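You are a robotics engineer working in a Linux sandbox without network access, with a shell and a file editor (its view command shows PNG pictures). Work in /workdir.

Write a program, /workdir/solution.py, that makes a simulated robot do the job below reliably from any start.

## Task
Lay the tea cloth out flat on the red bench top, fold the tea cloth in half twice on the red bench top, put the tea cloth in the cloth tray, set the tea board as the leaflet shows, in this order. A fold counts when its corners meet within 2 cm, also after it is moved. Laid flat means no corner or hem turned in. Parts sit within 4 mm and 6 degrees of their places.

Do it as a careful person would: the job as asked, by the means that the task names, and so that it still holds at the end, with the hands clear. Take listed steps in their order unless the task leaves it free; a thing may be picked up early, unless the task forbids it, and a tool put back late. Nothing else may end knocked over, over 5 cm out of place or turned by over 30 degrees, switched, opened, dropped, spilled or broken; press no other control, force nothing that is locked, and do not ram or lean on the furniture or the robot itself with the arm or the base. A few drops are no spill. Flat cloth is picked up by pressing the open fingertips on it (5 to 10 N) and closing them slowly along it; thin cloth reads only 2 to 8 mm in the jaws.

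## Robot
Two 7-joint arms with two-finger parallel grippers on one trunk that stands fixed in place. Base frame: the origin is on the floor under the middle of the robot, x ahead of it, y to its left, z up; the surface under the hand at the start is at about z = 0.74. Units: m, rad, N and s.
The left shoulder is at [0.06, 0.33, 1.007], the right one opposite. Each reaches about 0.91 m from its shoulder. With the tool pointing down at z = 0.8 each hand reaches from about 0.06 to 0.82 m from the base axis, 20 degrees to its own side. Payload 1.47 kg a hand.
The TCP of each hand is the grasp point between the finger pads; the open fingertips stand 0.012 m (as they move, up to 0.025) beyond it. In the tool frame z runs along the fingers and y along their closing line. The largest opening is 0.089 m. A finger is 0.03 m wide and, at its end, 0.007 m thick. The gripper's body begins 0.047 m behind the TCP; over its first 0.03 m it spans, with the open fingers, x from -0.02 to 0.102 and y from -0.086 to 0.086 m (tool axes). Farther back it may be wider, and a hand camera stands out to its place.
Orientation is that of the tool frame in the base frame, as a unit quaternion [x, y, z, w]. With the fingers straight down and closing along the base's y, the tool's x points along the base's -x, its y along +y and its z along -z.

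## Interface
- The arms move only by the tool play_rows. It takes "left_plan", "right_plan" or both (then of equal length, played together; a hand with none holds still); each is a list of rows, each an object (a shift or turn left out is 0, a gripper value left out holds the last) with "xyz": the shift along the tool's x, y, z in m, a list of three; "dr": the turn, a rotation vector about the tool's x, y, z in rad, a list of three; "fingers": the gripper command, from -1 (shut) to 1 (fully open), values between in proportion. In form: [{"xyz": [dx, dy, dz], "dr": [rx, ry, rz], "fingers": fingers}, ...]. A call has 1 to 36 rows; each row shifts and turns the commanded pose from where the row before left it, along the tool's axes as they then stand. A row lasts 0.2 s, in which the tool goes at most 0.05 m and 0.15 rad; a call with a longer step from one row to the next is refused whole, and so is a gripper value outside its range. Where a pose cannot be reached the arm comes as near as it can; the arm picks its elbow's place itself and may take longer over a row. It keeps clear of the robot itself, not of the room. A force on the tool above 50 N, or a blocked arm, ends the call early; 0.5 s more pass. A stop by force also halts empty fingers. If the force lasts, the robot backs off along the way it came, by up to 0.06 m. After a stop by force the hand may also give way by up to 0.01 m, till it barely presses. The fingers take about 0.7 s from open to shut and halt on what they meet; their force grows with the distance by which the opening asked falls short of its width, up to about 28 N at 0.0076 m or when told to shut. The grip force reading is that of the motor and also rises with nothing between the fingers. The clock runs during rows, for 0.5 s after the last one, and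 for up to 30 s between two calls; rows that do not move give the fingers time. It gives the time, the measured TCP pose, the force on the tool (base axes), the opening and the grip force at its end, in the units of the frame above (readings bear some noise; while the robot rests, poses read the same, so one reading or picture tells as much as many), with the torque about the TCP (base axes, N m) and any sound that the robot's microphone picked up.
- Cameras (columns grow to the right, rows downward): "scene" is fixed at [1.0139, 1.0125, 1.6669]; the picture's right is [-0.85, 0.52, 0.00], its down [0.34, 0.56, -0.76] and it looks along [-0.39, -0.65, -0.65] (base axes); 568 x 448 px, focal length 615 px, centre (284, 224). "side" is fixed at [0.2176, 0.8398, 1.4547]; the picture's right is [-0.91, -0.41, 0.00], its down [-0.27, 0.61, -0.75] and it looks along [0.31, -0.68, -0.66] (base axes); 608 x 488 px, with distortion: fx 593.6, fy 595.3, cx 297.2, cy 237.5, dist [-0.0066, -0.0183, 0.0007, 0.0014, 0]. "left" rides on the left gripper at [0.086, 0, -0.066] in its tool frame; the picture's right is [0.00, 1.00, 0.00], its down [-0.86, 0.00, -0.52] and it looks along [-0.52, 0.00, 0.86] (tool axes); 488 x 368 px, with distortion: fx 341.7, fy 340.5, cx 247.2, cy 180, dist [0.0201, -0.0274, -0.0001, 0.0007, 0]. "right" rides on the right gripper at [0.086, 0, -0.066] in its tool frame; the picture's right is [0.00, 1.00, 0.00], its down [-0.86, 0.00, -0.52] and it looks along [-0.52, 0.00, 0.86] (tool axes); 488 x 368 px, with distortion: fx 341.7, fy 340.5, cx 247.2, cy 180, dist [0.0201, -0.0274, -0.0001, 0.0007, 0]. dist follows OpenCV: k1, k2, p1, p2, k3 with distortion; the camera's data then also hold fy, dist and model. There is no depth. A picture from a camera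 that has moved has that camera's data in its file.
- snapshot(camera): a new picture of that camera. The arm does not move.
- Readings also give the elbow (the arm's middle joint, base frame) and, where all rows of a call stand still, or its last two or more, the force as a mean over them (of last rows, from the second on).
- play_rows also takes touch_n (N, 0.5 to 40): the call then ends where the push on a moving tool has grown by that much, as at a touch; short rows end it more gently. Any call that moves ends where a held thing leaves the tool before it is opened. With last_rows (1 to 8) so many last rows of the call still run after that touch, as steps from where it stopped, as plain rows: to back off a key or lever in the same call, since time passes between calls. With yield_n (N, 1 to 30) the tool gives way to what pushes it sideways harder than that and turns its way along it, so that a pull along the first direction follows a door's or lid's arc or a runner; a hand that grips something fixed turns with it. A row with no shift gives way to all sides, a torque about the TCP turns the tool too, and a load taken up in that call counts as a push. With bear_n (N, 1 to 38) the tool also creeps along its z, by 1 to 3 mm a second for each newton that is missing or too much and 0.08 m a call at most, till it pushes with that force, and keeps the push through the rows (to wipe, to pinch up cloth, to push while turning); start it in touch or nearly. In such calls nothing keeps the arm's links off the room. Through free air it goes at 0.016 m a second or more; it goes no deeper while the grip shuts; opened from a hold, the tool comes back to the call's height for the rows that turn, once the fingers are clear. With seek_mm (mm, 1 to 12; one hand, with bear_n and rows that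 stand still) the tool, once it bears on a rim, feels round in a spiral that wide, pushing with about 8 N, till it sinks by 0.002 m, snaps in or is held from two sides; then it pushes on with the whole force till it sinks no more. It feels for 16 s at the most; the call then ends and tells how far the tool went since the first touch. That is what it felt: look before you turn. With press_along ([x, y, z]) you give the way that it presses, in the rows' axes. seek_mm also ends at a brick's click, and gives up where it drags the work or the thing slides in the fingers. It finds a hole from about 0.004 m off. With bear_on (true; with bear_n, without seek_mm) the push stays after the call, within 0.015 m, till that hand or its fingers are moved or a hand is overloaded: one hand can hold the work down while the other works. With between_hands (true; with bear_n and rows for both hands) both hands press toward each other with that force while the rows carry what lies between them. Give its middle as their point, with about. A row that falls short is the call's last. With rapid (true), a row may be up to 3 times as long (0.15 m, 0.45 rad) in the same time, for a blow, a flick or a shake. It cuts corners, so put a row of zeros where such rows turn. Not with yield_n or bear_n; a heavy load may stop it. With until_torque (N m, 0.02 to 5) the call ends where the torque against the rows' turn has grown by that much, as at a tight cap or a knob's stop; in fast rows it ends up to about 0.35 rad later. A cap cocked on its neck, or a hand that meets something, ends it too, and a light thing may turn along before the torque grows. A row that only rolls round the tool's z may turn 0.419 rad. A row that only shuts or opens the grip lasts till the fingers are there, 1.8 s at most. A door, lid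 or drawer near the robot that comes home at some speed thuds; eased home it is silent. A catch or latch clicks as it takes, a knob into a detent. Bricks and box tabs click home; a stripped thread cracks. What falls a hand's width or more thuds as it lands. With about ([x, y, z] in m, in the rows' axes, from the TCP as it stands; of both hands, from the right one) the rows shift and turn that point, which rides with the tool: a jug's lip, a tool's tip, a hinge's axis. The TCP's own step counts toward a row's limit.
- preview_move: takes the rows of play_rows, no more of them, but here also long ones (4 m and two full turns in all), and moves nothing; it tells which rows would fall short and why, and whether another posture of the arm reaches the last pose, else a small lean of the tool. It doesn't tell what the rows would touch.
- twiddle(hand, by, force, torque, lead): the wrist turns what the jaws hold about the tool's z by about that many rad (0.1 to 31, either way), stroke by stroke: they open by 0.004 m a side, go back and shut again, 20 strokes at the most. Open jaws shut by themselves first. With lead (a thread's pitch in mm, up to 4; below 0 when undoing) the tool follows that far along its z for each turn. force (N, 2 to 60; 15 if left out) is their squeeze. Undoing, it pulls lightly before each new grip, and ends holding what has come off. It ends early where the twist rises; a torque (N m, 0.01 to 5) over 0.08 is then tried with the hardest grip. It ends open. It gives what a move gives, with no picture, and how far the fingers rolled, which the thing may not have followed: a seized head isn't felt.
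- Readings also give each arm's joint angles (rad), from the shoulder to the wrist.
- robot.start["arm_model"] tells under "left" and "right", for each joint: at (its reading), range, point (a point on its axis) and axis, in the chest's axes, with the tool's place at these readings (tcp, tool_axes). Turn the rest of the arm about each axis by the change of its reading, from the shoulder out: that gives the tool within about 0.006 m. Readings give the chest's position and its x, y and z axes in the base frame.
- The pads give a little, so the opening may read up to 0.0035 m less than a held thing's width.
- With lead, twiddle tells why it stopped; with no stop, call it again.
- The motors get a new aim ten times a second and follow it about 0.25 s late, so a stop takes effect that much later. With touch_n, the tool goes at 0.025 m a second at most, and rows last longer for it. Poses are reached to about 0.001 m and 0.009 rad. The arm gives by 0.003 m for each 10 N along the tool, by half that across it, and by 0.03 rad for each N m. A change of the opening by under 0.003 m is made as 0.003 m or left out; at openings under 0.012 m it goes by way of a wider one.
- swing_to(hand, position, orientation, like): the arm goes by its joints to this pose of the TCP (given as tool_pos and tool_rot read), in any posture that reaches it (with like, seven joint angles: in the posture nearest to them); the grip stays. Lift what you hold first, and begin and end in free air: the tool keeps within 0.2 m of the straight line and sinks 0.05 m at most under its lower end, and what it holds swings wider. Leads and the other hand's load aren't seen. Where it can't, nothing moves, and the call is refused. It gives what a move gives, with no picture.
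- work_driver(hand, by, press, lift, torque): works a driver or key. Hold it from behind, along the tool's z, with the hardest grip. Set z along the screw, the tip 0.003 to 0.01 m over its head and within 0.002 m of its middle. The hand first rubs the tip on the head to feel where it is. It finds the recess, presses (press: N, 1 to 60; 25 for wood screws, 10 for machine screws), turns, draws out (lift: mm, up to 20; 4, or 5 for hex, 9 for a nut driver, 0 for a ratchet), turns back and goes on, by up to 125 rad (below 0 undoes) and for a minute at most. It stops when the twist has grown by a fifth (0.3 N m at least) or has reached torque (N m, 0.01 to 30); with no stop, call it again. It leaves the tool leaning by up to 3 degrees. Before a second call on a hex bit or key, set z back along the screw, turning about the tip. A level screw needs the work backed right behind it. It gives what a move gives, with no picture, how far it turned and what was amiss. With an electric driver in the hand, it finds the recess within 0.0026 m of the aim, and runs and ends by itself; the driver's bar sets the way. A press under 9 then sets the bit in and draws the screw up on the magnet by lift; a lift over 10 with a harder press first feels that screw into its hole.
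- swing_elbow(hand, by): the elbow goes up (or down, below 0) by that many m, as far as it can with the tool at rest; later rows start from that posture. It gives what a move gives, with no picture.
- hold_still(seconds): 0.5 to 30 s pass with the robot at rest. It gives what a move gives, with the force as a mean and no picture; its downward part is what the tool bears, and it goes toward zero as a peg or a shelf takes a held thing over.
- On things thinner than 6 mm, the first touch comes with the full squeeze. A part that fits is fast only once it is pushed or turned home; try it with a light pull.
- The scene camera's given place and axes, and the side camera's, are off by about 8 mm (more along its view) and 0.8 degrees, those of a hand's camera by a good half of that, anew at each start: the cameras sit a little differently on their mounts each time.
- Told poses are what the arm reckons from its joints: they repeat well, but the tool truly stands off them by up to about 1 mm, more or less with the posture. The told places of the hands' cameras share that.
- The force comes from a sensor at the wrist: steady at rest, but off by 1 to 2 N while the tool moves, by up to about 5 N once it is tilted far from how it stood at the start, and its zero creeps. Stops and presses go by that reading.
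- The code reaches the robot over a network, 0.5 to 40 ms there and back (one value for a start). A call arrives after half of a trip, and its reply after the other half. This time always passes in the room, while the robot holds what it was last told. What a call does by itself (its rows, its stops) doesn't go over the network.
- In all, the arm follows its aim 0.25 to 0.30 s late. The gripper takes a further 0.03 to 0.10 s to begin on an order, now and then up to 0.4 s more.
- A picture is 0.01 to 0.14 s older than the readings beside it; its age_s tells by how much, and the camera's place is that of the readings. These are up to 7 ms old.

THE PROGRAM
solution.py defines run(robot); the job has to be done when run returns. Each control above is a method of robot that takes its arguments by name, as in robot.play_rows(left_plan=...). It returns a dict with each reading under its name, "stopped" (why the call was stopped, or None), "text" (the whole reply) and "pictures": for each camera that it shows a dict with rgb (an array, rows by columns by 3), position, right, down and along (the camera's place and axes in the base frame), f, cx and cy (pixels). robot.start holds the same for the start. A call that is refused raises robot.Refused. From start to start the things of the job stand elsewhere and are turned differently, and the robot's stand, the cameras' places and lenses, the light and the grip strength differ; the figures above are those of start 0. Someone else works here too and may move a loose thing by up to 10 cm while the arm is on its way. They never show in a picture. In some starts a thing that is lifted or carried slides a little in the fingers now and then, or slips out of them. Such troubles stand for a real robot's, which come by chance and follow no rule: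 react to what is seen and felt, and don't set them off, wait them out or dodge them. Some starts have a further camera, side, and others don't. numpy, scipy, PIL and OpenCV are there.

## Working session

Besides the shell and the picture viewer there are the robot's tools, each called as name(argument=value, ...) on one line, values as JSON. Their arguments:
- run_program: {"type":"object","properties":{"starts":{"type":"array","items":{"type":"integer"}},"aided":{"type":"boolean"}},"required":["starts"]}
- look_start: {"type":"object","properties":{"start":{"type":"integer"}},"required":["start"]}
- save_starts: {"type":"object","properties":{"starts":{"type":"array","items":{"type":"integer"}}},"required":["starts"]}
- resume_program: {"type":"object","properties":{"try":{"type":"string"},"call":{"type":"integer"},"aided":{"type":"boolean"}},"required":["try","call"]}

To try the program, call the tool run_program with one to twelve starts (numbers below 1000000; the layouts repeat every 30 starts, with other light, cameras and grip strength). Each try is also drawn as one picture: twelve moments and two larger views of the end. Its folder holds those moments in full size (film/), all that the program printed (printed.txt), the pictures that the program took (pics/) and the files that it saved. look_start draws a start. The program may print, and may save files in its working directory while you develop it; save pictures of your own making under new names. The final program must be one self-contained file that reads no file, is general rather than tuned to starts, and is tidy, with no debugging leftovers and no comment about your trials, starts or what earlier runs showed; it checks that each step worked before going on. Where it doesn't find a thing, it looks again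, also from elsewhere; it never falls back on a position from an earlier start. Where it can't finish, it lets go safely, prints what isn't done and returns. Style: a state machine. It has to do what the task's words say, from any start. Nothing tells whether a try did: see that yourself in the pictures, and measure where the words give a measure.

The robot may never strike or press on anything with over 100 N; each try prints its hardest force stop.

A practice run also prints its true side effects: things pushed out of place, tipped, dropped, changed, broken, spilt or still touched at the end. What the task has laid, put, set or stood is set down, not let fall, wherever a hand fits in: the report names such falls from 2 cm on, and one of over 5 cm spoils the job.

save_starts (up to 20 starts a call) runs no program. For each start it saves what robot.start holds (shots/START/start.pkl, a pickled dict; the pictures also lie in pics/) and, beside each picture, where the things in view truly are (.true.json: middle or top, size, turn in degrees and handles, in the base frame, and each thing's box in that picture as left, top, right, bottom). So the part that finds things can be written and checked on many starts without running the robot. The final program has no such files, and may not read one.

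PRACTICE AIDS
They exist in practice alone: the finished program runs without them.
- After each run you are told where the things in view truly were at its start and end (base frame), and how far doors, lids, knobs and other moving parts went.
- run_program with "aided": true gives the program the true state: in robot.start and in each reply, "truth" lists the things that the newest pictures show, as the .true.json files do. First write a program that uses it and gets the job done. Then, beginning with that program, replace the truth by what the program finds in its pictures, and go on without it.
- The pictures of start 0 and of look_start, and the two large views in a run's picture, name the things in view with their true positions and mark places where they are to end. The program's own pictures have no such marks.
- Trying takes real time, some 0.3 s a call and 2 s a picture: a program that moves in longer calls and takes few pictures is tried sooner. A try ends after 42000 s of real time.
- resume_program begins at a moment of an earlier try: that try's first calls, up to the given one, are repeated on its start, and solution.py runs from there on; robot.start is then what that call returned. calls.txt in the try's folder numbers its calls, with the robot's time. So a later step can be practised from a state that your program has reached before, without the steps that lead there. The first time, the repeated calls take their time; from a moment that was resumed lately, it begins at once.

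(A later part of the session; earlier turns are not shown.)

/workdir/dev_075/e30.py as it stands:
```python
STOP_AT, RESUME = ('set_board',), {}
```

```bash
cd /workdir; sed -n 400,746p dev/m_cloth.py
```

```text
        for corner in self.look_past(holder):
            aims = [hem.way @ unit(held - corner.at) for hem in corner.hems]
            hem = int(np.argmax(aims))
            if (0.2 < norm(held - corner.at) < 0.325 and corner.skew < 0.35 and aims[hem] > 0.8
                    and corner.hems[hem].length > 0.07 and corner.hems[1 - hem].length > 0.025):
                found.append((corner, hem))
        return max(found, key=lambda option: option[0].at[0], default=None)

    def open_kite(self, holder, length, turn, least):
        """From a hold on one corner, lays the cloth out by a second one. Returns whether that one showed.
        It goes on only if the trailing corner has a straight hem of the least length."""
        hand = OTHER[holder]
        corner = self.lay_kite(holder, length, turn)
        hem = int(corner.hems[1].length > corner.hems[0].length)
        dbg(log, "kite", turn, [h.length for h in corner.hems])
        if corner.hems[hem].length < least:
            return False
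        self.pinch_hem(hand, corner, hem, 0.07, np.clip(corner.hems[hem].length - 0.085, 0, 0.05))
        self.lay_pair(1, 0.255, 0.42, holder)
        self.unpinch([hand])
        self.retire([hand])
        found = self.side_corner(holder)
        if not found:
            return False
        corner, hem = found
        self.pinch_hem(hand, corner, hem, PLEAT)
        self.lay_pair(-1, 0.29, 0.32, holder, SIDE[holder] * 0.04)
        self.arms.grip([holder], 0.05)
        self.retire([holder])
        self.unpinch([hand])
        self.retire([hand])
        return True

    def stretch(self, most):
        arms = self.arms
        apart = arms.tip("left") - arms.tip("right")
        arms.move({hand: arms.pose(hand) + np.r_[SIDE[hand] * unit(apart) * (most - norm(apart)) / 2, 0, 0, 0] for hand in HANDS},
                  step=0.005, touch_n=1.5)
        dbg(log, "stretch", norm(apart), norm(arms.tip("left") - arms.tip("right")))
        return norm(arms.tip("left") - arms.tip("right"))

    def lay_pair(self, trail, length, most, holder=None, aside=0.0, tilt=0.0):
        """Lifts what both hands hold, squares it to the robot and lays it down, trailing to +x or -x. A holder has
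        a corner, not a pleat. With a tilt the fingers lean after the cloth, and stay above the bench."""
        arms, zone = self.arms, self.bench.zone
        apart = (arms.tip("left") - arms.tip("right"))[:2]
        middle = (arms.tip("left") + arms.tip("right"))[:2] / 2
        turn = wrap(PI / 2 - angle_of(apart))
        yaws = {hand: arms.pose(hand)[3] for hand in HANDS}
        turns = {hand: twist(hand, zone, -SIDE[hand] * PI / 2) - twist(hand, zone, yaws[hand]) if hand == holder else turn for hand in HANDS}

        def both(centre, high, span, done, lean):
            line = heading(angle_of(apart) + done * turn)
            return {hand: tips_at(hand, centre + SIDE[hand] * line * span / 2, high, yaws[hand] + done * turns[hand],
                                  -SIDE[hand] * lean * line + [trail * tilt * done, 0]) for hand in HANDS}

        def follow(stages, step):
            arms.move({hand: [stage[hand] for stage in stages] for hand in HANDS}, step=step)

        def crowding(end):
            places = [end + [0, SIDE[hand] * (most - 0.04 + 0.1 * (hand != holder)) / 2] for hand in HANDS]
            return max(0.025 - self.bench.surroundings(places)[0].min(), 0)

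        x = max(zone[0] - trail * (CLOTH_SIDE / 2 - HEM_INSET), 0.28)
        end = min((np.array([x, zone[1] + aside + shift]) for shift in (0, 0.02, -0.02, 0.04, -0.04, 0.06, -0.06)), key=crowding)
        room = self.bench.far - 0.03 - end[0] if trail > 0 else end[0] - 0.2
        track = lay_track(length, np.clip(room - length - 0.025, 0.01, 0.05))
        start, top = end + [trail * track[0][0], 0], track[0][1] + 0.02
        span = min(norm(apart) - 0.005, 0.29)
        lifted = middle + 0.6 * (zone - middle)
        follow([both(middle, 0.08, span, 0, 0.1), both(lifted, top, span, 0, 0.2)]
               + [both(lifted + done * (start - lifted), top, span, done, 0.2) for done in (0.25, 0.5, 0.75, 1)], 0.035)
        span = self.stretch(most) - 0.004
        follow([both(end + [trail * far, 0], high, span, 1, 0.2 * min(high / 0.1, 1)) for far, high in track[:-1]]
               + ([] if tilt else [both(end, 0.028, span, 1, 0), both(end, 0.006, span - 0.03, 1, 0)]), 0.03)

    def drag(self, ways, width):
        """Presses each hand on the cloth at the first of its poses, and takes it through the others."""
        arms = self.arms
        arms.move({hand: [way[0] + [0, 0, z, 0, 0, 0] for z in (0.14, 0.05)] for hand, way in ways.items()}, width=width)
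        for hand in ways:
            arms.shift([hand], [0, 0, -0.063], step=0.005, touch_n=3)
        dbg(st, arms, "pressed", list(ways))
        if max(arms.tip(hand)[2] for hand in ways) > BENCH_Z + 0.025:
            raise Trouble("something hard lies under the cloth")
        arms.move({hand: way + np.array([0, 0, arms.pose(hand)[2] - way[0][2], 0, 0, 0]) for hand, way in ways.items()}, step=0.015, bear_n=5)
        dbg(st, arms, "drawn", list(ways))
        self.lift_off(list(ways))

    def lift_off(self, hands):
        """Takes hands off the cloth, slowly at first."""
        self.arms.nudge({hand: [np.array([0, 0, z]) for z in (0.0007,) * 5 + (0.01, 0.02)] for hand in hands})
        self.retire(hands)

    def slide_heap(self, sight):
        """Slides the cloth as it lies to the work place. Returns whether the way was free."""
        by = self.bench.zone - sight.centre
        place = sight.core[np.argmax(sight.core @ by)]
        hand = "left" if reach("left", place) < max(reach("right", place), 0.62) else "right"
        way = [tips_at(hand, place + share * by, 0.003, PI) for share in np.linspace(0, 1, 7)]
        dbg(log, "slide", by, self.bench.gaps(way, 0.03).min())
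        if self.bench.gaps(way, 0.03).min() < 0.015:
            return False
        self.drag({hand: way}, 0.03)
        return True

    def draw_ways(self, left, right, body):
        """The cost and each hand's poses for drawing two corners apart and square to the robot, in the work place."""
        left, right = (corner.at + 0.02 * unit(corner.hems[0].way + corner.hems[1].way) for corner in (left, right))
        middle, turn = (left + right) / 2, wrap(PI / 2 - angle_of(left - right))
        end = self.bench.zone + [0.11 * np.sign(across(left - right) @ (body - middle)), 0]
        shares = np.linspace(0, 1, 7)
        spans = np.maximum(np.interp(shares, [0, 0.4, 1], [0, 0.24, 0.275]), norm(left - right))

        def way(hand, offset):
            poses = []
            for share, span in zip(shares, spans):
                inward = -SIDE[hand] * turned(unit(left - right), share * turn)
                spot, yaw = middle + share * (end - middle) - inward * span / 2, angle_of(inward) + offset
                lean = tips_at(hand, spot, 0, yaw, 0.3 * inward)[4:]
                poses.append(tips_at(hand, spot + 0.008 * unit(lean), 0.003, yaw, lean))
            twists = np.unwrap([twist(hand, pose, pose[3]) for pose in poses])
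            return (0.3 * abs(offset) + 10 * max(abs(twists).max() - 2.6, 0) + 5 * max(norm(poses[0][4:]) - 0.5, 0)
                    + 1000 * max(0.012 - self.bench.gaps(poses, 0.014).min(), 0)), np.array(poses)

        costs, ways = zip(*[min((way(hand, offset) for offset in np.linspace(-1.5, 1.5, 7)), key=lambda option: option[0]) for hand in HANDS])
        gap = min(arm_gap(dict(zip(HANDS, poses))) for poses in zip(*ways))
        return sum(costs) + 0.5 * abs(turn) + 300 * max(-gap, 0), dict(zip(HANDS, ways))

    def draw_hem(self, sight):
        """Presses on two corners and draws the hem between them straight. Returns whether it had room for that."""
        pairs = [sight.best_hem()] if sight.best_hem() else sight.corner_pairs()[:3]
        pairs = dbg(pick_pairs, self, sight, pairs)
        for pair in pairs:
            cost, ways = min((self.draw_ways(*ends, sight.centre) for ends in (pair, pair[::-1])), key=lambda option: option[0])
            dbg(log, "draw cost %.2f" % cost)
            if cost < 5:
                self.drag(ways, 0.014)
                return True
        return False

    def hem_grips(self, ends, body, skip):
        """How hard it is to pinch a hem near both its ends, the grips for that, and
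        the way in which the cloth trails if it keeps the same face up."""
        options = []
        for left, right in (ends, ends[::-1]):
            line = unit(left - right)
            turn = wrap(PI / 2 - angle_of(line))
            side = np.sign(across(line) @ (body - left))
            places = {hand: corner + side * HEM_INSET * across(line) - SIDE[hand] * skip * line for hand, corner in zip(HANDS, (left, right))}
            yaws = {hand: self.grip_yaw(hand, places[hand], line, turn) for hand in HANDS}
            grips = {hand: (places[hand], -SIDE[hand] * line, yaws[hand]) for hand in HANDS}
            options.append((0.5 * abs(turn) + self.strain({hand: places[hand] - SIDE[hand] * PLEAT * line for hand in HANDS}, yaws), grips, -side))
        dbg(log, "hem cost %.2f" % min(o[0] for o in options))
        return min(options, key=lambda option: option[0])

    def lay_anew(self, ends, body):
        """Takes the cloth by both ends of a hem and lays it out again."""
        _, grips, trail = self.hem_grips(ends, body, 0.008)
        self.pinch(grips, PLEAT)
        self.lay_pair(trail, 0.285, norm(self.arms.tip("left") - self.arms.tip("right")) + 0.03)
        self.unpinch(HANDS)
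        self.retire(HANDS)

    def turn_over(self, sight):
        """Takes the far hem and lays the cloth toward the robot, so that a corner that was turned under comes on top."""
        far = np.argmax(sight.middles[:, 0])
        self.pinch(self.hem_grips((sight.quad[far], sight.quad[far - 1]), sight.centre, 0.015)[1], PLEAT)
        self.lay_pair(1, 0.285, norm(self.arms.tip("left") - self.arms.tip("right")) + 0.03, tilt=0.65)
        self.arms.grip(HANDS, 0.025)
        self.arms.shift(HANDS, [-0.03, 0, 0.03], step=0.02, rapid=False)
        self.retire(HANDS)

    def pull_apart(self, tips, cuts):
        """Presses near two opposite corners and draws them apart. If one is blunt, that hand goes on,
        just clear of the cloth, and turns out the flap that may lie on top."""
        arms = self.arms
        insets = 0.035 + 2 * np.maximum(cuts - 0.005, 0)
        options = []
        for order in ((0, 1), (1, 0)):
            ends = dict(zip(HANDS, order))
            outward = {hand: unit(tips[end] - tips[1 - end]) for hand, end in ends.items()}
            places = {hand: tips[end] - insets[end] * outward[hand] for hand, end in ends.items()}
            yaws = {hand: self.grip_yaw(hand, places[hand], outward[hand]) for hand in HANDS}
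            options.append((self.strain(places, yaws) - outward["left"][1], ends, outward, places, yaws))
        _, ends, outward, places, yaws = min(options, key=lambda option: option[0])
        arms.move({hand: [tips_at(hand, places[hand], z, yaws[hand]) for z in (0.1, 0.025)] for hand in HANDS}, width=0.014)
        for hand in HANDS:
            arms.shift([hand], [0, 0, -0.033], step=0.005, touch_n=2)
        pull = np.clip(0.43 - norm(tips[0] - tips[1]), 0.014, 0.09) / 2
        count = int(pull / 0.004) + 1
        arms.nudge({hand: [np.zeros(3)] + [np.r_[outward[hand] * pull / count, 0]] * count for hand in HANDS}, bear_n=4)
        sweeper = max(HANDS, key=lambda hand: cuts[ends[hand]])
        dbg(st, arms, "pulled")
        if cuts[ends[sweeper]] > 0.008:
            count = int((insets[ends[sweeper]] - pull + 0.012) / 0.008) + 1
            arms.nudge({sweeper: [np.array([0, 0, 0.001])] * 3 + [np.r_[0.008 * outward[sweeper], 0]] * count})
            dbg(st, arms, "swept", [sweeper])
        self.lift_off(HANDS)

    def smooth(self, sight):
        """Draws out both diagonals, the one with the blunter corner last."""
        for i in sorted((0, 1), key=lambda i: sight.cuts[i::2].max()):
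            self.pull_apart(sight.tips[i::2], sight.cuts[i::2])


class Folder(Cloth):
    """Folds the flat cloth and puts it away."""

    def fold_first(self, sight):
        """Lifts the middle line at both hems and lays the halves down together, keeping hold of it.
        Returns where the loose corners should lie."""
        arms = self.arms
        ends = {hand: sight.middles[np.argmax(SIDE[hand] * sight.middles[:, 1])] for hand in HANDS}
        line = unit(ends["left"] - ends["right"])
        ends = {hand: ends[hand] - SIDE[hand] * 0.012 * line for hand in HANDS}
        way, todo = across(line), HANDS
        for aside in (0, 0.003, -0.003):
            self.pinch({hand: (ends[hand] + way * (aside - 0.0235), way, angle_of(-SIDE[hand] * line)) for hand in todo}, 0.04, 0, 0.01)
            todo = [hand for hand in todo if arms.width(hand) > 0.005]
            if not todo:
                break
            self.unpinch(todo, 0.04, 0)
        else:
            raise Trouble("the middle line does not come up cleanly")
        half = np.array([0, norm(ends["left"] - ends["right"]) / 2])
        track = lay_track(0.137, 0.03)
        ways = {}
        for hand in HANDS:
            lay = [tips_at(hand, self.bench.fold + SIDE[hand] * half - [far, 0], max(high, 0.02), -SIDE[hand] * PI / 2,
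                           [-0.8 * (1 - (high - 0.01) / track[0][1]), 0]) for far, high in track]
            ways[hand] = [tips_at(hand, arms.tip(hand), 0.19, arms.pose(hand)[3]), lay[0] + [0, 0, 0.03, 0, 0, 0], *lay]
        arms.move({hand: way[:3] for hand, way in ways.items()}, step=0.03)
        arms.wait(0.5)
        arms.move({hand: way[3:] for hand, way in ways.items()}, step=0.02)
        return self.bench.fold + np.array([[-0.129, -CLOTH_SIDE / 2], [-0.129, CLOTH_SIDE / 2]])

    def loose_corners(self, expected):
        """The loose corners at the right and the left end of the once-folded cloth."""
        corners = self.look("left", expected.mean(0) + [0.04, 0], 0.42).corners
        found = np.array([min([corner.at for corner in corners] + [place + 1], key=lambda at: norm(at - place)) for place in expected])
        dbg(log, "loose", found, "off", (found - expected) * 1000)
        if norm(found - expected).max() > 0.04:
            raise Trouble("the first fold is not clean")
        return found

    def fold_second(self, corners):
        """The left hand raises the fold, so that the right can take the short side by its faces and turn it over."""
        arms, chord, depth = self.arms, 0.074, 0.026
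        self.slip_off("left", 0.016, tips_at("left", arms.tip("left") + [0.02, 0, 0], 0.12, -PI / 2))
        corners = self.loose_corners(corners)
        along = unit(corners[1] - corners[0])
        back = -across(along)

        def at(a, b):
            return corners[0] + a * along + b * back

        def ridge(a, b, high, lean=0.4):
            return tips_at("left", at(a, b), high, angle_of(-along), -0.5 * along - lean * back)

        def side(a, high):
            return pose_at("right", above(at(a, 0.084), high), angle_of(-back) + 0.55, 0.8 * along, tip_length(0.04))

        arms.move({"left": ridge(0.117, 0.135, 0.14)}, width=0.045)
        arms.move({"right": tips_at("right", at(0.024, 0.107), 0.06, angle_of(along), -0.5 * back), "left": ridge(0.117, 0.135, 0.1)}, step=0.02)
        arms.move({"left": ridge(0.085, 0.11, 0.025)}, step=0.015)
        arms.grip(["left"], 0)
        dbg(st, arms, "ridge", ["left"])
        if not self.holds("left"):
            raise Trouble("the fold was missed")
        self.slip_off("right", 0.016, tips_at("right", at(-0.05, 0.13), 0.13, angle_of(along) + 0.3, 0.3 * along - 0.2 * back), side(-0.05, 0.1))
        arms.move({"left": ridge(0.091, 0.0975, 0.054)}, step=0.015)
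        for low in (0.022, 0.018, 0.027):
            arms.move({"right": side(-0.04, 0.04)}, width=0.04)
            dbg(side_shot, arms, "right", "raised")
            arms.move({"right": [side(-0.02, low), side(depth, low)]}, step=0.01)
            arms.grip(["right"], 0)
            dbg(st, arms, "side", ["right"])
            if arms.width("right") > min(arms.width("left"), 0.0025) - 0.00025:
                break
            arms.grip(["right"], 0.04)
            arms.move({"right": side(-0.02, low)}, step=0.01, rapid=False)
        else:
            raise Trouble("the short side was not taken whole")
        arms.move({"right": tips_at("right", at(depth, chord), 0.024, angle_of(-back), 0.7 * along), "left": ridge(0.077, 0.122, 0.018, 0.6)}, step=0.01)
        self.slip_off("left", 0.02, ridge(0.177, 0.14, 0.15, 0))
        corners = self.loose_corners(corners)
        along = unit(corners[1] - corners[0])
        back = -across(along)
        depth, chord = np.array([along, back]) @ (arms.tip("right")[:2] - corners[0]) + [0, 0.005]
        length = norm(corners[1] - corners[0]) + 0.45 * np.clip(0.033 - depth, -0.01, 0.025)
        dbg(log, "chord %.3f depth %.3f length %.3f" % (chord, depth, norm(corners[1] - corners[0])))
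        arms.park(["left"])
        way = [tips_at("right", at(a, chord), high, angle_of(-back), lean * along) for a, high, lean in (
            (0.054, 0.05, 0.3), (0.11, 0.05, -0.24), (length - 0.09, 0.04, -0.4), (length - 0.031, 0.024, -0.4), (length - 0.011, 0.018, -0.4))]
        arms.move({"right": way}, step=0.02)
        self.slip_off("right", 0.02, tips_at("right", at(length + 0.012, chord), 0.1, angle_of(-back)))
        self.retire(["right"])
        return at(0.75 * length, chord)

    def squeeze_edge(self, edge, way, yaw):
        """Takes all layers at an edge, with one finger on them and the other on the bench. Returns how far in it holds."""
        arms = self.arms
        for depth in (0.043, 0.05):
            width = depth + 0.008
            middle = edge + way * (depth - width / 2)
            arms.move({"left": [pose_at("left", above(middle, z), yaw, 0.1 * way, tip_length(width)) for z in (0.08, 0.035)]}, width=width)
            arms.shift(["left"], [0, 0, BENCH_Z - 0.008 - arms.tip("left")[2]], step=0.005, touch_n=3)
            self.inward["left"] = rotation(arms.pose("left")).T @ np.r_[way, 0]
            self.slide_jaws(["left"], np.r_[np.arange(width, 0.0125, -0.004), 0], 1, 7)
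            dbg(st, arms, "shut", ["left"])
            arms.shift(["left"], [0, 0, 0.025], step=0.0125)
            dbg(st, arms, "edge", ["left"])
            if 0.0028 < arms.width("left") < 0.013:
                return depth
            self.unpinch(["left"], width, 1, 0.004)
        raise Trouble("the grip does not hold all layers")

    def stow(self, sight):
        """Takes the folded cloth by the edge of its first fold and draws it into the tray, with its hems trailing."""
        arms, bench, tray = self.arms, self.bench, self.bench.tray
        centre, edge = sight.quad.mean(0), sight.middles[np.argmax(sight.middles[:, 0])]
        way = unit(sight.middles[np.argmin(sight.middles[:, 0])] - edge)

        def effort(option):
            yaw, turn = option
            trail = turned(way, turn)
            first = twist("left", centre, yaw)
            last = first + turn + easy_yaw("left", centre) - easy_yaw("left", tray.centre)
            poses = [tips_at("left", tray.centre + far * trail, high, yaw + turn, 0.1 * trail) for far, high in ((-0.04, 0.01), (0.13, 0.11))]
            distances, heights = bench.surroundings(tray.centre + 0.15 * trail)
            return (0.3 * abs(turn) + 0.1 * heading(yaw)[1] + 10 * max(abs(first) - 2.4, abs(last) - 2.4, 0)
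                    + 10 * abs(poses[0][4:] @ trail - 0.1) + 3 * norm(poses[0][4:]) + 2 * norm(poses[1][4:])
                    + 50 * max(0.09 - distances[heights > 0.04].min(), 0) + 20 * max(0.08 - bench.inset(tray.centre + 0.15 * trail), 0))

        yaw, turn = min(((angle_of(way) + side * PI / 2, wrap(tray.yaw + k * PI / 2 - angle_of(way))) for side in (-1, 1) for k in range(4)), key=effort)
        arms.move({"left": tips_at("left", edge, 0.14, yaw)})
        depth = self.squeeze_edge(edge, way, yaw)
        goal, trail, length = tray.centre + turned(edge + (depth - 0.007) * way - centre, turn), turned(way, turn), CLOTH_SIDE / 2 - depth
        lean = tips_at("left", goal - 0.02 * trail, 0, yaw + turn, 0.1 * trail)[4:]
        dbg(log, "stow yaw %.2f turn %.2f" % (yaw, turn), "lean", lean, "trail", trail)
        track = ((length + 0.07, length + 0.08), (length + 0.06, length + 0.005), (length + 0.005, length),
                 (0.66 * length + 0.01, 0.75 * length), (0.24 * length + 0.008, 0.4 * length), (0.06 * length, 0.025), (0, 0.014))
        arms.move({"left": [tips_at("left", arms.tip("left"), length + 0.08, yaw)]
                   + [tips_at("left", goal + far * trail, high, yaw + turn, lean) for far, high in track]}, step=0.025)
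        dbg(st, arms, "in tray", ["left"])
        self.unpinch(["left"], depth + 0.004, 1, 0.009)
```

```bash
cd /workdir; cat dev/m_job.py dev/x_dbg.py; cat dev/e30.py
```

```text
class Job:
    """The state machine. Each state is a method that returns the name of the next one."""

    STEPS = ("lay the cloth flat", "fold the cloth twice", "put the cloth in the tray", "set the tea board")
    STATES = {  # how often a state may be entered, and the state that follows if it goes wrong
        "wake": (3, "wake"), "clear": (30, "survey"), "survey": (20, "survey"), "shift_heap": (3, "survey"),
        "judge": (70, "survey"), "take_up": (9, "judge"), "hang": (36, "judge"), "open_kite": (30, "judge"),
        "slide_heap": (10, "judge"), "draw_hem": (24, "judge"), "lay_anew": (14, "judge"), "turn_over": (8, "judge"), "smooth": (36, "judge"), "fold": (7, "judge"),
        "stow": (7, "survey"), "judge_tray": (10, "survey"), "set_board": (40, "survey")}

    def __init__(self, robot):
        self.arms = Arms(robot)
        self.bench = Bench(self.arms)
        self.parts = Parts(self.arms, self.bench)
        self.spreader = Spreader(self.arms, self.bench)
        self.folder = Folder(self.arms, self.bench)
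        self.done, self.tries = 0, Counter()
        self.cloth_at = self.sight = self.holder = self.length = None
        self.lately = Counter()

    def work(self):
        state = "wake"
        state = dbg(restore, self, state)
        while state:
            dbg(enter, self, state)
            most, fallback = self.STATES[state]
            self.tries[state] += 1
            self.lately[state] += 1
            if self.tries[state] > most:
                break
            try:
                state = getattr(self, state)()
            except (Trouble, ValueError) as trouble:
                print("%s: %s" % (state, trouble))
                dbg(trouble_log, self, trouble)
                self.let_go()
                state = fallback
        self.let_go()
        if self.done < len(self.STEPS):
            print("Not done: " + ", ".join(self.STEPS[self.done:]))

    def let_go(self):
        """Frees both hands and takes them to their places of rest."""
        for _ in range(3):
            try:
                if self.bench.zone is not None:
                    self.spreader.let_go()
                self.arms.park(HANDS)
                return
            except Trouble as trouble:
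                dbg(log, "TROUBLE in let_go", trouble)
                print("letting go: %s" % trouble)
                self.arms.untangle()

    def wake(self):
        for hand in HANDS:
            self.arms.swing(hand, HOME[hand])
        self.bench.survey()
        self.bench.calibrate()
        self.bench.choose_zone()
        dbg(log, "zone", self.bench.zone, "near", self.bench.near, "far", self.bench.far, "parts", len(self.bench.loose))
        return "clear"

    def survey(self):
        self.bench.survey()
        return "set_board" if self.done >= 3 else "clear"

    def clear(self):
        """Moves one part out of the way of the cloth."""
        bench = self.bench

        def cost(places):
            return (norm(places - part.at) + 0.4 * (reach("left", places) > 0.68) + 9 * (bench.tray.distance(places) < 0.1)
                    + np.where(bench.out_of_way(places) > 0.012, 0, np.inf))

        blocking = sorted((part for part in bench.loose if bench.out_of_way(part.at) < 0), key=lambda part: -bench.out_of_way(part.at))
        for part in blocking:
            if self.parts.move_aside(part, cost):
                return "clear"
        for hand in HANDS:
            self.parts.retire(hand)
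        self.cloth_at = bench.heap_middle()
        if self.cloth_at is None:
            return "judge_tray"
        bench.clutter &= ~bench.heap
        hidden = len(bench.loose) < len(SEATS) and not self.tries["take_up"] and not self.tries["shift_heap"]
        return "shift_heap" if blocking or hidden else "judge"

    def shift_heap(self):
        """Takes the cloth off parts that it hides or hems in."""
        bench, sight = self.bench, self.spreader.look("left", self.cloth_at, 0.45)
        places = bench.zone + np.mgrid[-0.1:0.11:0.02, -0.2:0.21:0.02].reshape(2, -1).T
        others = np.array([part.at for part in bench.loose] + [sight.centre])
        room = np.min([norm(places[:, None] - others).min(1), bench.inset(places) + 0.04]
                      + [box.distance(places) + 0.04 for box in (bench.board, bench.tray, bench.leaflet)], axis=0)
        self.spreader.set_heap(self.spreader.take_up(sight, 0), places[np.argmax(room)])
        return "survey"

    def judge(self):
        """Looks how the cloth lies, and picks the means to get it flat."""
        sight = self.sight = self.spreader.look("left", self.cloth_at, 0.53)
        self.arms.park(["left"])
        self.cloth_at, lately = sight.centre, self.lately
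        if self.done == 2 and sight.is_stack():
            return "stow"
        self.done = int(sight.is_flat())
        if self.done:
            return "fold"
        if sight.open_share() > 0.8 and sight.cuts.max() < 0.035 and norm(sight.centre - self.bench.zone) < 0.08:
            if lately["smooth"] < 2 + (sight.open_share() > 0.9) + (sight.cuts.max() < BLUNT):
                return "smooth"
            if sight.open_share() > 0.93 and sight.cuts.max() > BLUNT and lately["turn_over"] < 2:
                return "turn_over"
        hem = sight.best_hem()
        if hem and lately["lay_anew"] < 3 and self.spreader.hem_grips([corner.at for corner in hem], sight.centre, 0.008)[0] < 2.5:
            return "lay_anew"
        if norm(sight.centre - self.bench.zone) > 0.08 and not lately["slide_heap"] and not lately["draw_hem"]:
            return "slide_heap"
        return "draw_hem" if lately["draw_hem"] < 4 else "take_up"

    def slide_heap(self):
        if not self.spreader.slide_heap(self.sight):
            return "draw_hem"
        self.cloth_at = self.bench.zone
        return "judge"

    def draw_hem(self):
        if not self.spreader.draw_hem(self.sight):
            return "take_up"
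        self.cloth_at = self.bench.zone
        return "judge"

    def take_up(self):
        self.lately.clear()
        self.done, self.length, self.cloth_at = 0, 0.0, self.bench.zone
        self.holder = self.spreader.take_up(self.sight, 2.4 * self.tries["take_up"])
        return "hang"

    def hang(self):
        """Passes the cloth from hand to hand by its lowest tip, till it hangs from a corner."""
        tip = self.spreader.hanging_tip(self.holder, 0.43 if self.length else 0.35)
        self.length = -tip[2]
        if self.length > 0.315:
            return "open_kite"
        self.holder = self.spreader.take_tip(self.holder, tip)
        return "hang"

    def open_kite(self):
        before = self.lately["open_kite"] - 1
        if before == 3:
            raise Trouble("the cloth does not open from this corner")
        opened = self.spreader.open_kite(self.holder, self.length, PI * (before % 2), 0.1 if before < 2 else 0)
        return "judge" if opened else "open_kite"

    def lay_anew(self):
        self.lately["smooth"], self.cloth_at = 0, self.bench.zone
        self.spreader.lay_anew([corner.at for corner in self.sight.best_hem()], self.sight.centre)
        return "judge"

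    def turn_over(self):
        self.lately["smooth"], self.cloth_at = 0, self.bench.zone
        self.spreader.turn_over(self.sight)
        return "judge"

    def smooth(self):
        self.spreader.smooth(self.sight)
        return "judge"

    def fold(self):
        self.lately.clear()
        self.cloth_at = self.folder.fold_second(self.folder.fold_first(self.sight))
        sight = self.folder.look("left", self.cloth_at, 0.35, 0.008)
        dbg(corner_shots, self, sight, "bench")
        if not sight.is_stack():
            raise Trouble("the folds are not clean")
        self.done = 2
        return "stow"

    def stow(self):
        self.bench.find_tray()
        self.folder.stow(self.folder.look("left", self.cloth_at, 0.35, 0.008))
        return "judge_tray"

    def judge_tray(self):
        """Looks whether the cloth lies in the tray as it was folded; if not, it is taken out again."""
        tray = self.bench.tray
        self.sight = self.folder.look("left", tray.centre, 0.35, 0.013, tray)
        dbg(corner_shots, self, self.sight, "tray")
        self.arms.park(["left"])
        if self.done < 2 or not self.sight.is_stack() or tray.distance(self.sight.edge).max() > 0:
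            return "take_up"
        self.done = 3
        return "survey"

    def set_board(self):
        """Checks the board, and brings the next part of the leaflet nearer to it or sets it."""
        bench = self.bench
        view = self.parts.review_board()
        seat = next((seat for seat in SEATS if seat not in bench.seated), None)
        if seat is None:
            self.done = 4
            return None
        bench.loose = [part for part in bench.loose if not part.base]
        bench.loose += self.parts.strays(view, seat)
        parts = sorted((part for part in bench.loose if part.kind is seat.kind), key=lambda part: (-part.base, norm(part.at - bench.board.centre)))
        if not parts:
            raise Trouble("the %s is not in view" % seat.kind.name)
        if not self.parts.bring_near(parts[0], seat):
            self.parts.seat(parts[0], seat)
        return "set_board"
NAME = {'tasting cup': 'cup', 'brewing pot': 'pot', 'tea strainer': 'strainer', 'pot lid': 'lid', 'leaf caddy': 'caddy'}
def dbg(f, *args): return f(*args)
def save_o(im):
    save_o.n += 1; cv2.imwrite('o%02d.png' % save_o.n, im)
save_o.n = 0
def cl(a):
    t = truth(a.shot, 'tea cloth')
    if t: log('   cloth', np.array(t[0]['own_corners']).tolist(), 'open', t[0]['lies_open'], 'top', t[0]['top_z'])
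    return np.array(t[0]['own_corners']) if t else None
def st(a, tag, hs=HANDS):
    l = a.last
    log('  ', tag, *[f"| {h[0]} {a.tip(h)} w{l[h+'_width']}" for h in hs], (l['stopped'] or '')[:20])
def scene(a):
    a.shot = a.robot.snapshot(camera='scene'); return cl(a)
def true_part(a, kind, at):
    T = [t for t in a.shot.get('truth', []) if NAME.get(t['name']) == kind.name]
    return min(T, key=lambda t: norm(np.array(t['centre'][:2]) - at)) if T else None
def part_error(a, part, tag, fresh=False):
    if fresh: save_o(a.view('left' if a.pose('left')[2] < 1 else 'right').rgb[..., ::-1])
    t = true_part(a, part.kind, part.at)
    if not fresh and (not t or norm(part.at - t['centre'][:2]) < 0.002): return
    log(' ', part.kind.name, part.at, tag, t and (np.round(1000 * (part.at - t['centre'][:2]), 1), t['tilt'], t['foot_top_z']), 't', a.last['time'])
def held_error(a, part, at):
    v = a.view('left'); t = true_part(a, part.kind, at); save_o(v.rgb[..., ::-1])
    pickle.dump((v.__dict__, part.kind.name, at, a.pose('left'), a.shot.get('truth')), open('held%02d.pkl' % save_o.n, 'wb'))
    log('   held', t and (np.round(1000 * (t['centre'][:2] - at), 1), t['tilt'], t['foot_top_z']), 'q', np.round(a.last['left_joint angles'], 1))
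def show_sight(self, v, s, G):
    a = self.arms; t = truth(a.shot, 'tea cloth'); C = np.array(t[0]['own_corners']) if t else None
    pickle.dump((v.__dict__, G.low, t), open('sight%02d.pkl' % (save_o.n + 1), 'wb'))
    im = v.plan(G, BENCH_Z + 0.002)[0][::-1, ::-1, ::-1].copy()
    def px(p): return tuple(np.round(np.array(G.shape) - 1 - (p[:2] - G.low) / G.cell).astype(int)[::-1].tolist())
    for k in s.corners:
        for e, l in k.hems: cv2.line(im, px(k.at), px(k.at + e * l), (0, 255, 0) if k.skew < 0.22 else (255, 128, 0), 1)
    if C is not None:
        for k, q in enumerate(C): cv2.circle(im, px(q), 4, (0, 255, 255), 1); cv2.putText(im, str(k), px(q + 0.005), 0, 0.5, (0, 255, 255), 1)
        t = truth(a.shot, 'tea cloth')[0]
        cv2.putText(im, 'open %.2f top %.3f A %.2f' % (t['lies_open'], t['top_z'], s.area / .295 ** 2), (5, 390), 0, 0.6, (0, 255, 255), 1)
    mm = lambda x: np.round(1000 * np.asarray(x)).astype(int)
    save_o(im); log('  o%d' % save_o.n, 'sides', mm(s.sides), 'area %.3f' % (s.area / .295 ** 2), 'cuts', mm(s.cuts), 'dent', mm(s.dent()), 'true', C is not None and (t['lies_open'], mm(norm(C - np.roll(C, 1, 0))), mm(norm(C[:2] - C[2:]))))
    if C is not None and norm(C - C[0]).max() < 0.08: spread(a, '     ')
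def check_tip(self, views, tip):
    a = self.arms; t = truth(a.shot, 'tea cloth'); C = np.array(t[0]['own_corners']) if t else None
    check_tip.n += 1
    pickle.dump(([(v.__dict__, p) for v, p in views], tip, C, self.bench.zone), open('tip%d.pkl' % check_tip.n, 'wb'))
    if C is None or tip is None: return tip
    p = views[-1][1]; C = (C - hung_at(p, np.zeros(3))) @ Rot.from_euler('z', p[3]).as_matrix(); c = C[np.argmin(norm(C - tip))]; log('tip', tip, 'err', tip - c, 'depths', np.sort(-C[:, 2]))
    return tip
check_tip.n = 0
def pick_pairs(self, sight, pairs):
    t = truth(self.arms.shot, 'tea cloth') if hasattr(self.arms, 'shot') else None
    if not t: return pairs
    C = np.array(t[0]['own_corners'])[:, :2]
    if FIRST_PAIR and not pick_pairs.__dict__.get('n'):
        pick_pairs.n = 1; want = FIRST_PAIR[START % len(FIRST_PAIR)]
        pair = [min(sight.corners, key=lambda c: norm(c.at - C[k])) for k in want]
        if all(norm(c.at - C[k]) < 0.035 for c, k in zip(pair, want)): pairs = [tuple(pair)] + pairs
    log('pairs', [['%d/%d' % (np.argmin(norm(C - c.at)), 1000 * norm(C - c.at).min()) for c in p] for p in pairs])
    return pairs
FIRST_PAIR = None
def variant():
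    f = '/workdir/dev/variant.txt'; n = int(open(f).read())
    if 'runs' in os.getcwd(): open(f, 'w').write(str(n + 1))
    log('variant', n); return n
def spread(a, tag=''):
    t = truth(a.shot, 'tea cloth')
    if not t: return log(tag, 'not seen')
    C = np.array(t[0]['own_corners']); D = C[:, None] - C[None]
    log(tag, 'max2d %.0f max3d %.0f' % (1000 * norm(D[..., :2]).max(), 1000 * norm(D).max()), np.round(1000 * (C - [*C.mean(0)[:2], .74])).astype(int).tolist(), 'top', t[0]['top_z'])
def side_shot(a, h, tag=''):
    v = a.view(h); spread(a, tag); save_o(cv2.resize(v.rgb[:300, 60:428, ::-1], (400, 326)))
def top_shot(a, h, p, tag='', d=0.3):
    a.move({h: view_pose(above(p, 0), d, PI, hand=h)}, width=OPEN); v = a.view(h); spread(a, tag)
    G = Grid(np.asarray(p) - 0.13, np.asarray(p) + 0.13, 0.0008); im = v.plan(G, BENCH_Z + 0.005)[0][::-1, ::-1, ::-1].copy()
    for t in truth(a.shot, 'tea cloth'):
        for k, q in enumerate(np.array(t['own_corners'])):
            q = v.ground(v.project(q), BENCH_Z + 0.005); px = tuple(np.round(np.array(G.shape) - 1 - (q[:2] - G.low) / G.cell).astype(int)[::-1].tolist())
            cv2.circle(im, px, 2, (0, 255, 255), -1); cv2.putText(im, str(k), (px[0] + 3, px[1] - 3), 0, 0.4, (0, 255, 255), 1)
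    save_o(im); return v
def scene_spread(a, tag):
    a.shot = a.robot.snapshot(camera='scene'); spread(a, tag)
def trouble_log(job, e):
    a = job.arms; log('TROUBLE', e, a.pose('left')[:3], a.pose('right')[:3], 'call', a.robot.n)
    if not isinstance(e, Trouble):
        import traceback; log(traceback.format_exc()[-700:])
def save_board(P, v):
    pickle.dump((v.__dict__, tuple(P.bench.board), P.arms.shot.get('truth')), open('board%02d.pkl' % len(P.bench.seated), 'wb'))
def corner_shots(job, sight, tag):
    a = job.arms; t = truth(a.shot, 'tea cloth')
    if not t or not CORNER_SHOTS: return
    C = np.array(t[0]['own_corners']); c = sight.quad[np.argmin(norm(sight.quad - C.mean(0)[:2]))]; out = []
    for turn in (0, 0.6, -0.6):
        yaw = angle_of(sight.centre - c) + turn; p = view_pose(above(c, 0.008), 0.17, yaw, -0.2 if turn else 0.3)
        if in_reach('left', p) and job.bench.gaps([p], OPEN)[0] > 0.02:
            a.move({'left': [a.pose('left') * [1, 1, 0, 1, 1, 1] + [0, 0, 1, 0, 0, 0], p * [1, 1, 0, 1, 1, 1] + [0, 0, 1, 0, 0, 0], p]}); v = a.view('left'); out.append((v.__dict__, truth(a.shot, 'tea cloth')))
    a.move({'left': a.pose('left') * [1, 1, 0, 1, 1, 1] + [0, 0, 1.03, 0, 0, 0]})
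    pickle.dump((out, sight.quad, C), open('corner_%s%02d.pkl' % (tag, save_o.n), 'wb'))
class Counted:
    """Counts the calls, so that the log names resume points."""
    def __init__(self, robot): self.robot, self.start, self.Refused, self.n = robot, robot.start, robot.Refused, 0
    def __getattr__(self, name):
        def call(**k):
            self.n += 1
            r = getattr(self.robot, name)(**k)
            if 'right_elbow' in r and r['right_elbow'][1] < -0.47: log('ELBOW', self.n, np.array(r['right_elbow']), np.array(r['right_joint angles'][:3]), np.array(r['right_tool_pos']))
            return r
        return call
def flat_state(x):
    if isinstance(x, Part): return ('Part', x.kind.name, x.at, x.base)
    if isinstance(x, Box): return ('Box',) + tuple(x)
    if isinstance(x, list): return [flat_state(y) for y in x]
    if isinstance(x, dict): return {SEATS.index(k): flat_state(y) for k, y in x.items()}
    return x
def full_state(x):
    if isinstance(x, list): return [full_state(y) for y in x]
    if isinstance(x, dict): return {SEATS[k]: full_state(y) for k, y in x.items()}
    if isinstance(x, tuple) and x[0] == 'Part': return Part([k for k in KINDS if k.name == x[1]][0], *x[2:])
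    if isinstance(x, tuple) and x[0] == 'Box': return Box(*x[1:])
    return x
def enter(job, state):
    import time
    a = job.arms; log('>', state, 'call', a.robot.n, 't', a.last['time'], 'wall', int(time.time() - enter.t0))
    keep = {k: v for k, v in job.__dict__.items() if isinstance(v, (str, int, float, np.ndarray, dict))}
    pickle.dump((state, a.robot.n, a.mounts, a.rest, {k: flat_state(v) for k, v in job.bench.__dict__.items() if k != 'arms'}, keep), open('state%.1f.pkl' % a.last['time'], 'wb'))
    if state in STOP_AT or a.last['time'] - enter.__dict__.setdefault('s0', a.last['time']) > CAP: raise SystemExit
import time, glob
enter.t0 = time.time()
def restore(job, state):
    t = job.arms.last['time']
    if t < 1: return state
    F = sorted(glob.glob('/workdir/runs/*_start%d/state*.pkl' % START), key=lambda f: (round(abs(float(f.split('state')[-1][:-4]) - t), 1), f))
    state, job.arms.robot.n, job.arms.mounts, job.arms.rest, B, keep = pickle.load(open(F[0], 'rb')); log('restored', F[0], t)
    job.bench.__dict__.update({k: full_state(v) for k, v in B.items()}); job.__dict__.update(keep); job.tries = Counter(take_up=1); job.lately = Counter(); job.bench.seated = job.bench.seated or {}
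    return RESUME.get(state, state)
def run(robot):
    try: Job(Counted(robot)).work()
    except SystemExit: pass
    except Exception:
        import traceback; log(traceback.format_exc()[-900:])
STOP_AT, RESUME, CAP, CORNER_SHOTS = (), {}, 1100, False
FIRST_PAIR = [(2, 3), (2, 3), (3, 0), (3, 0)]
```

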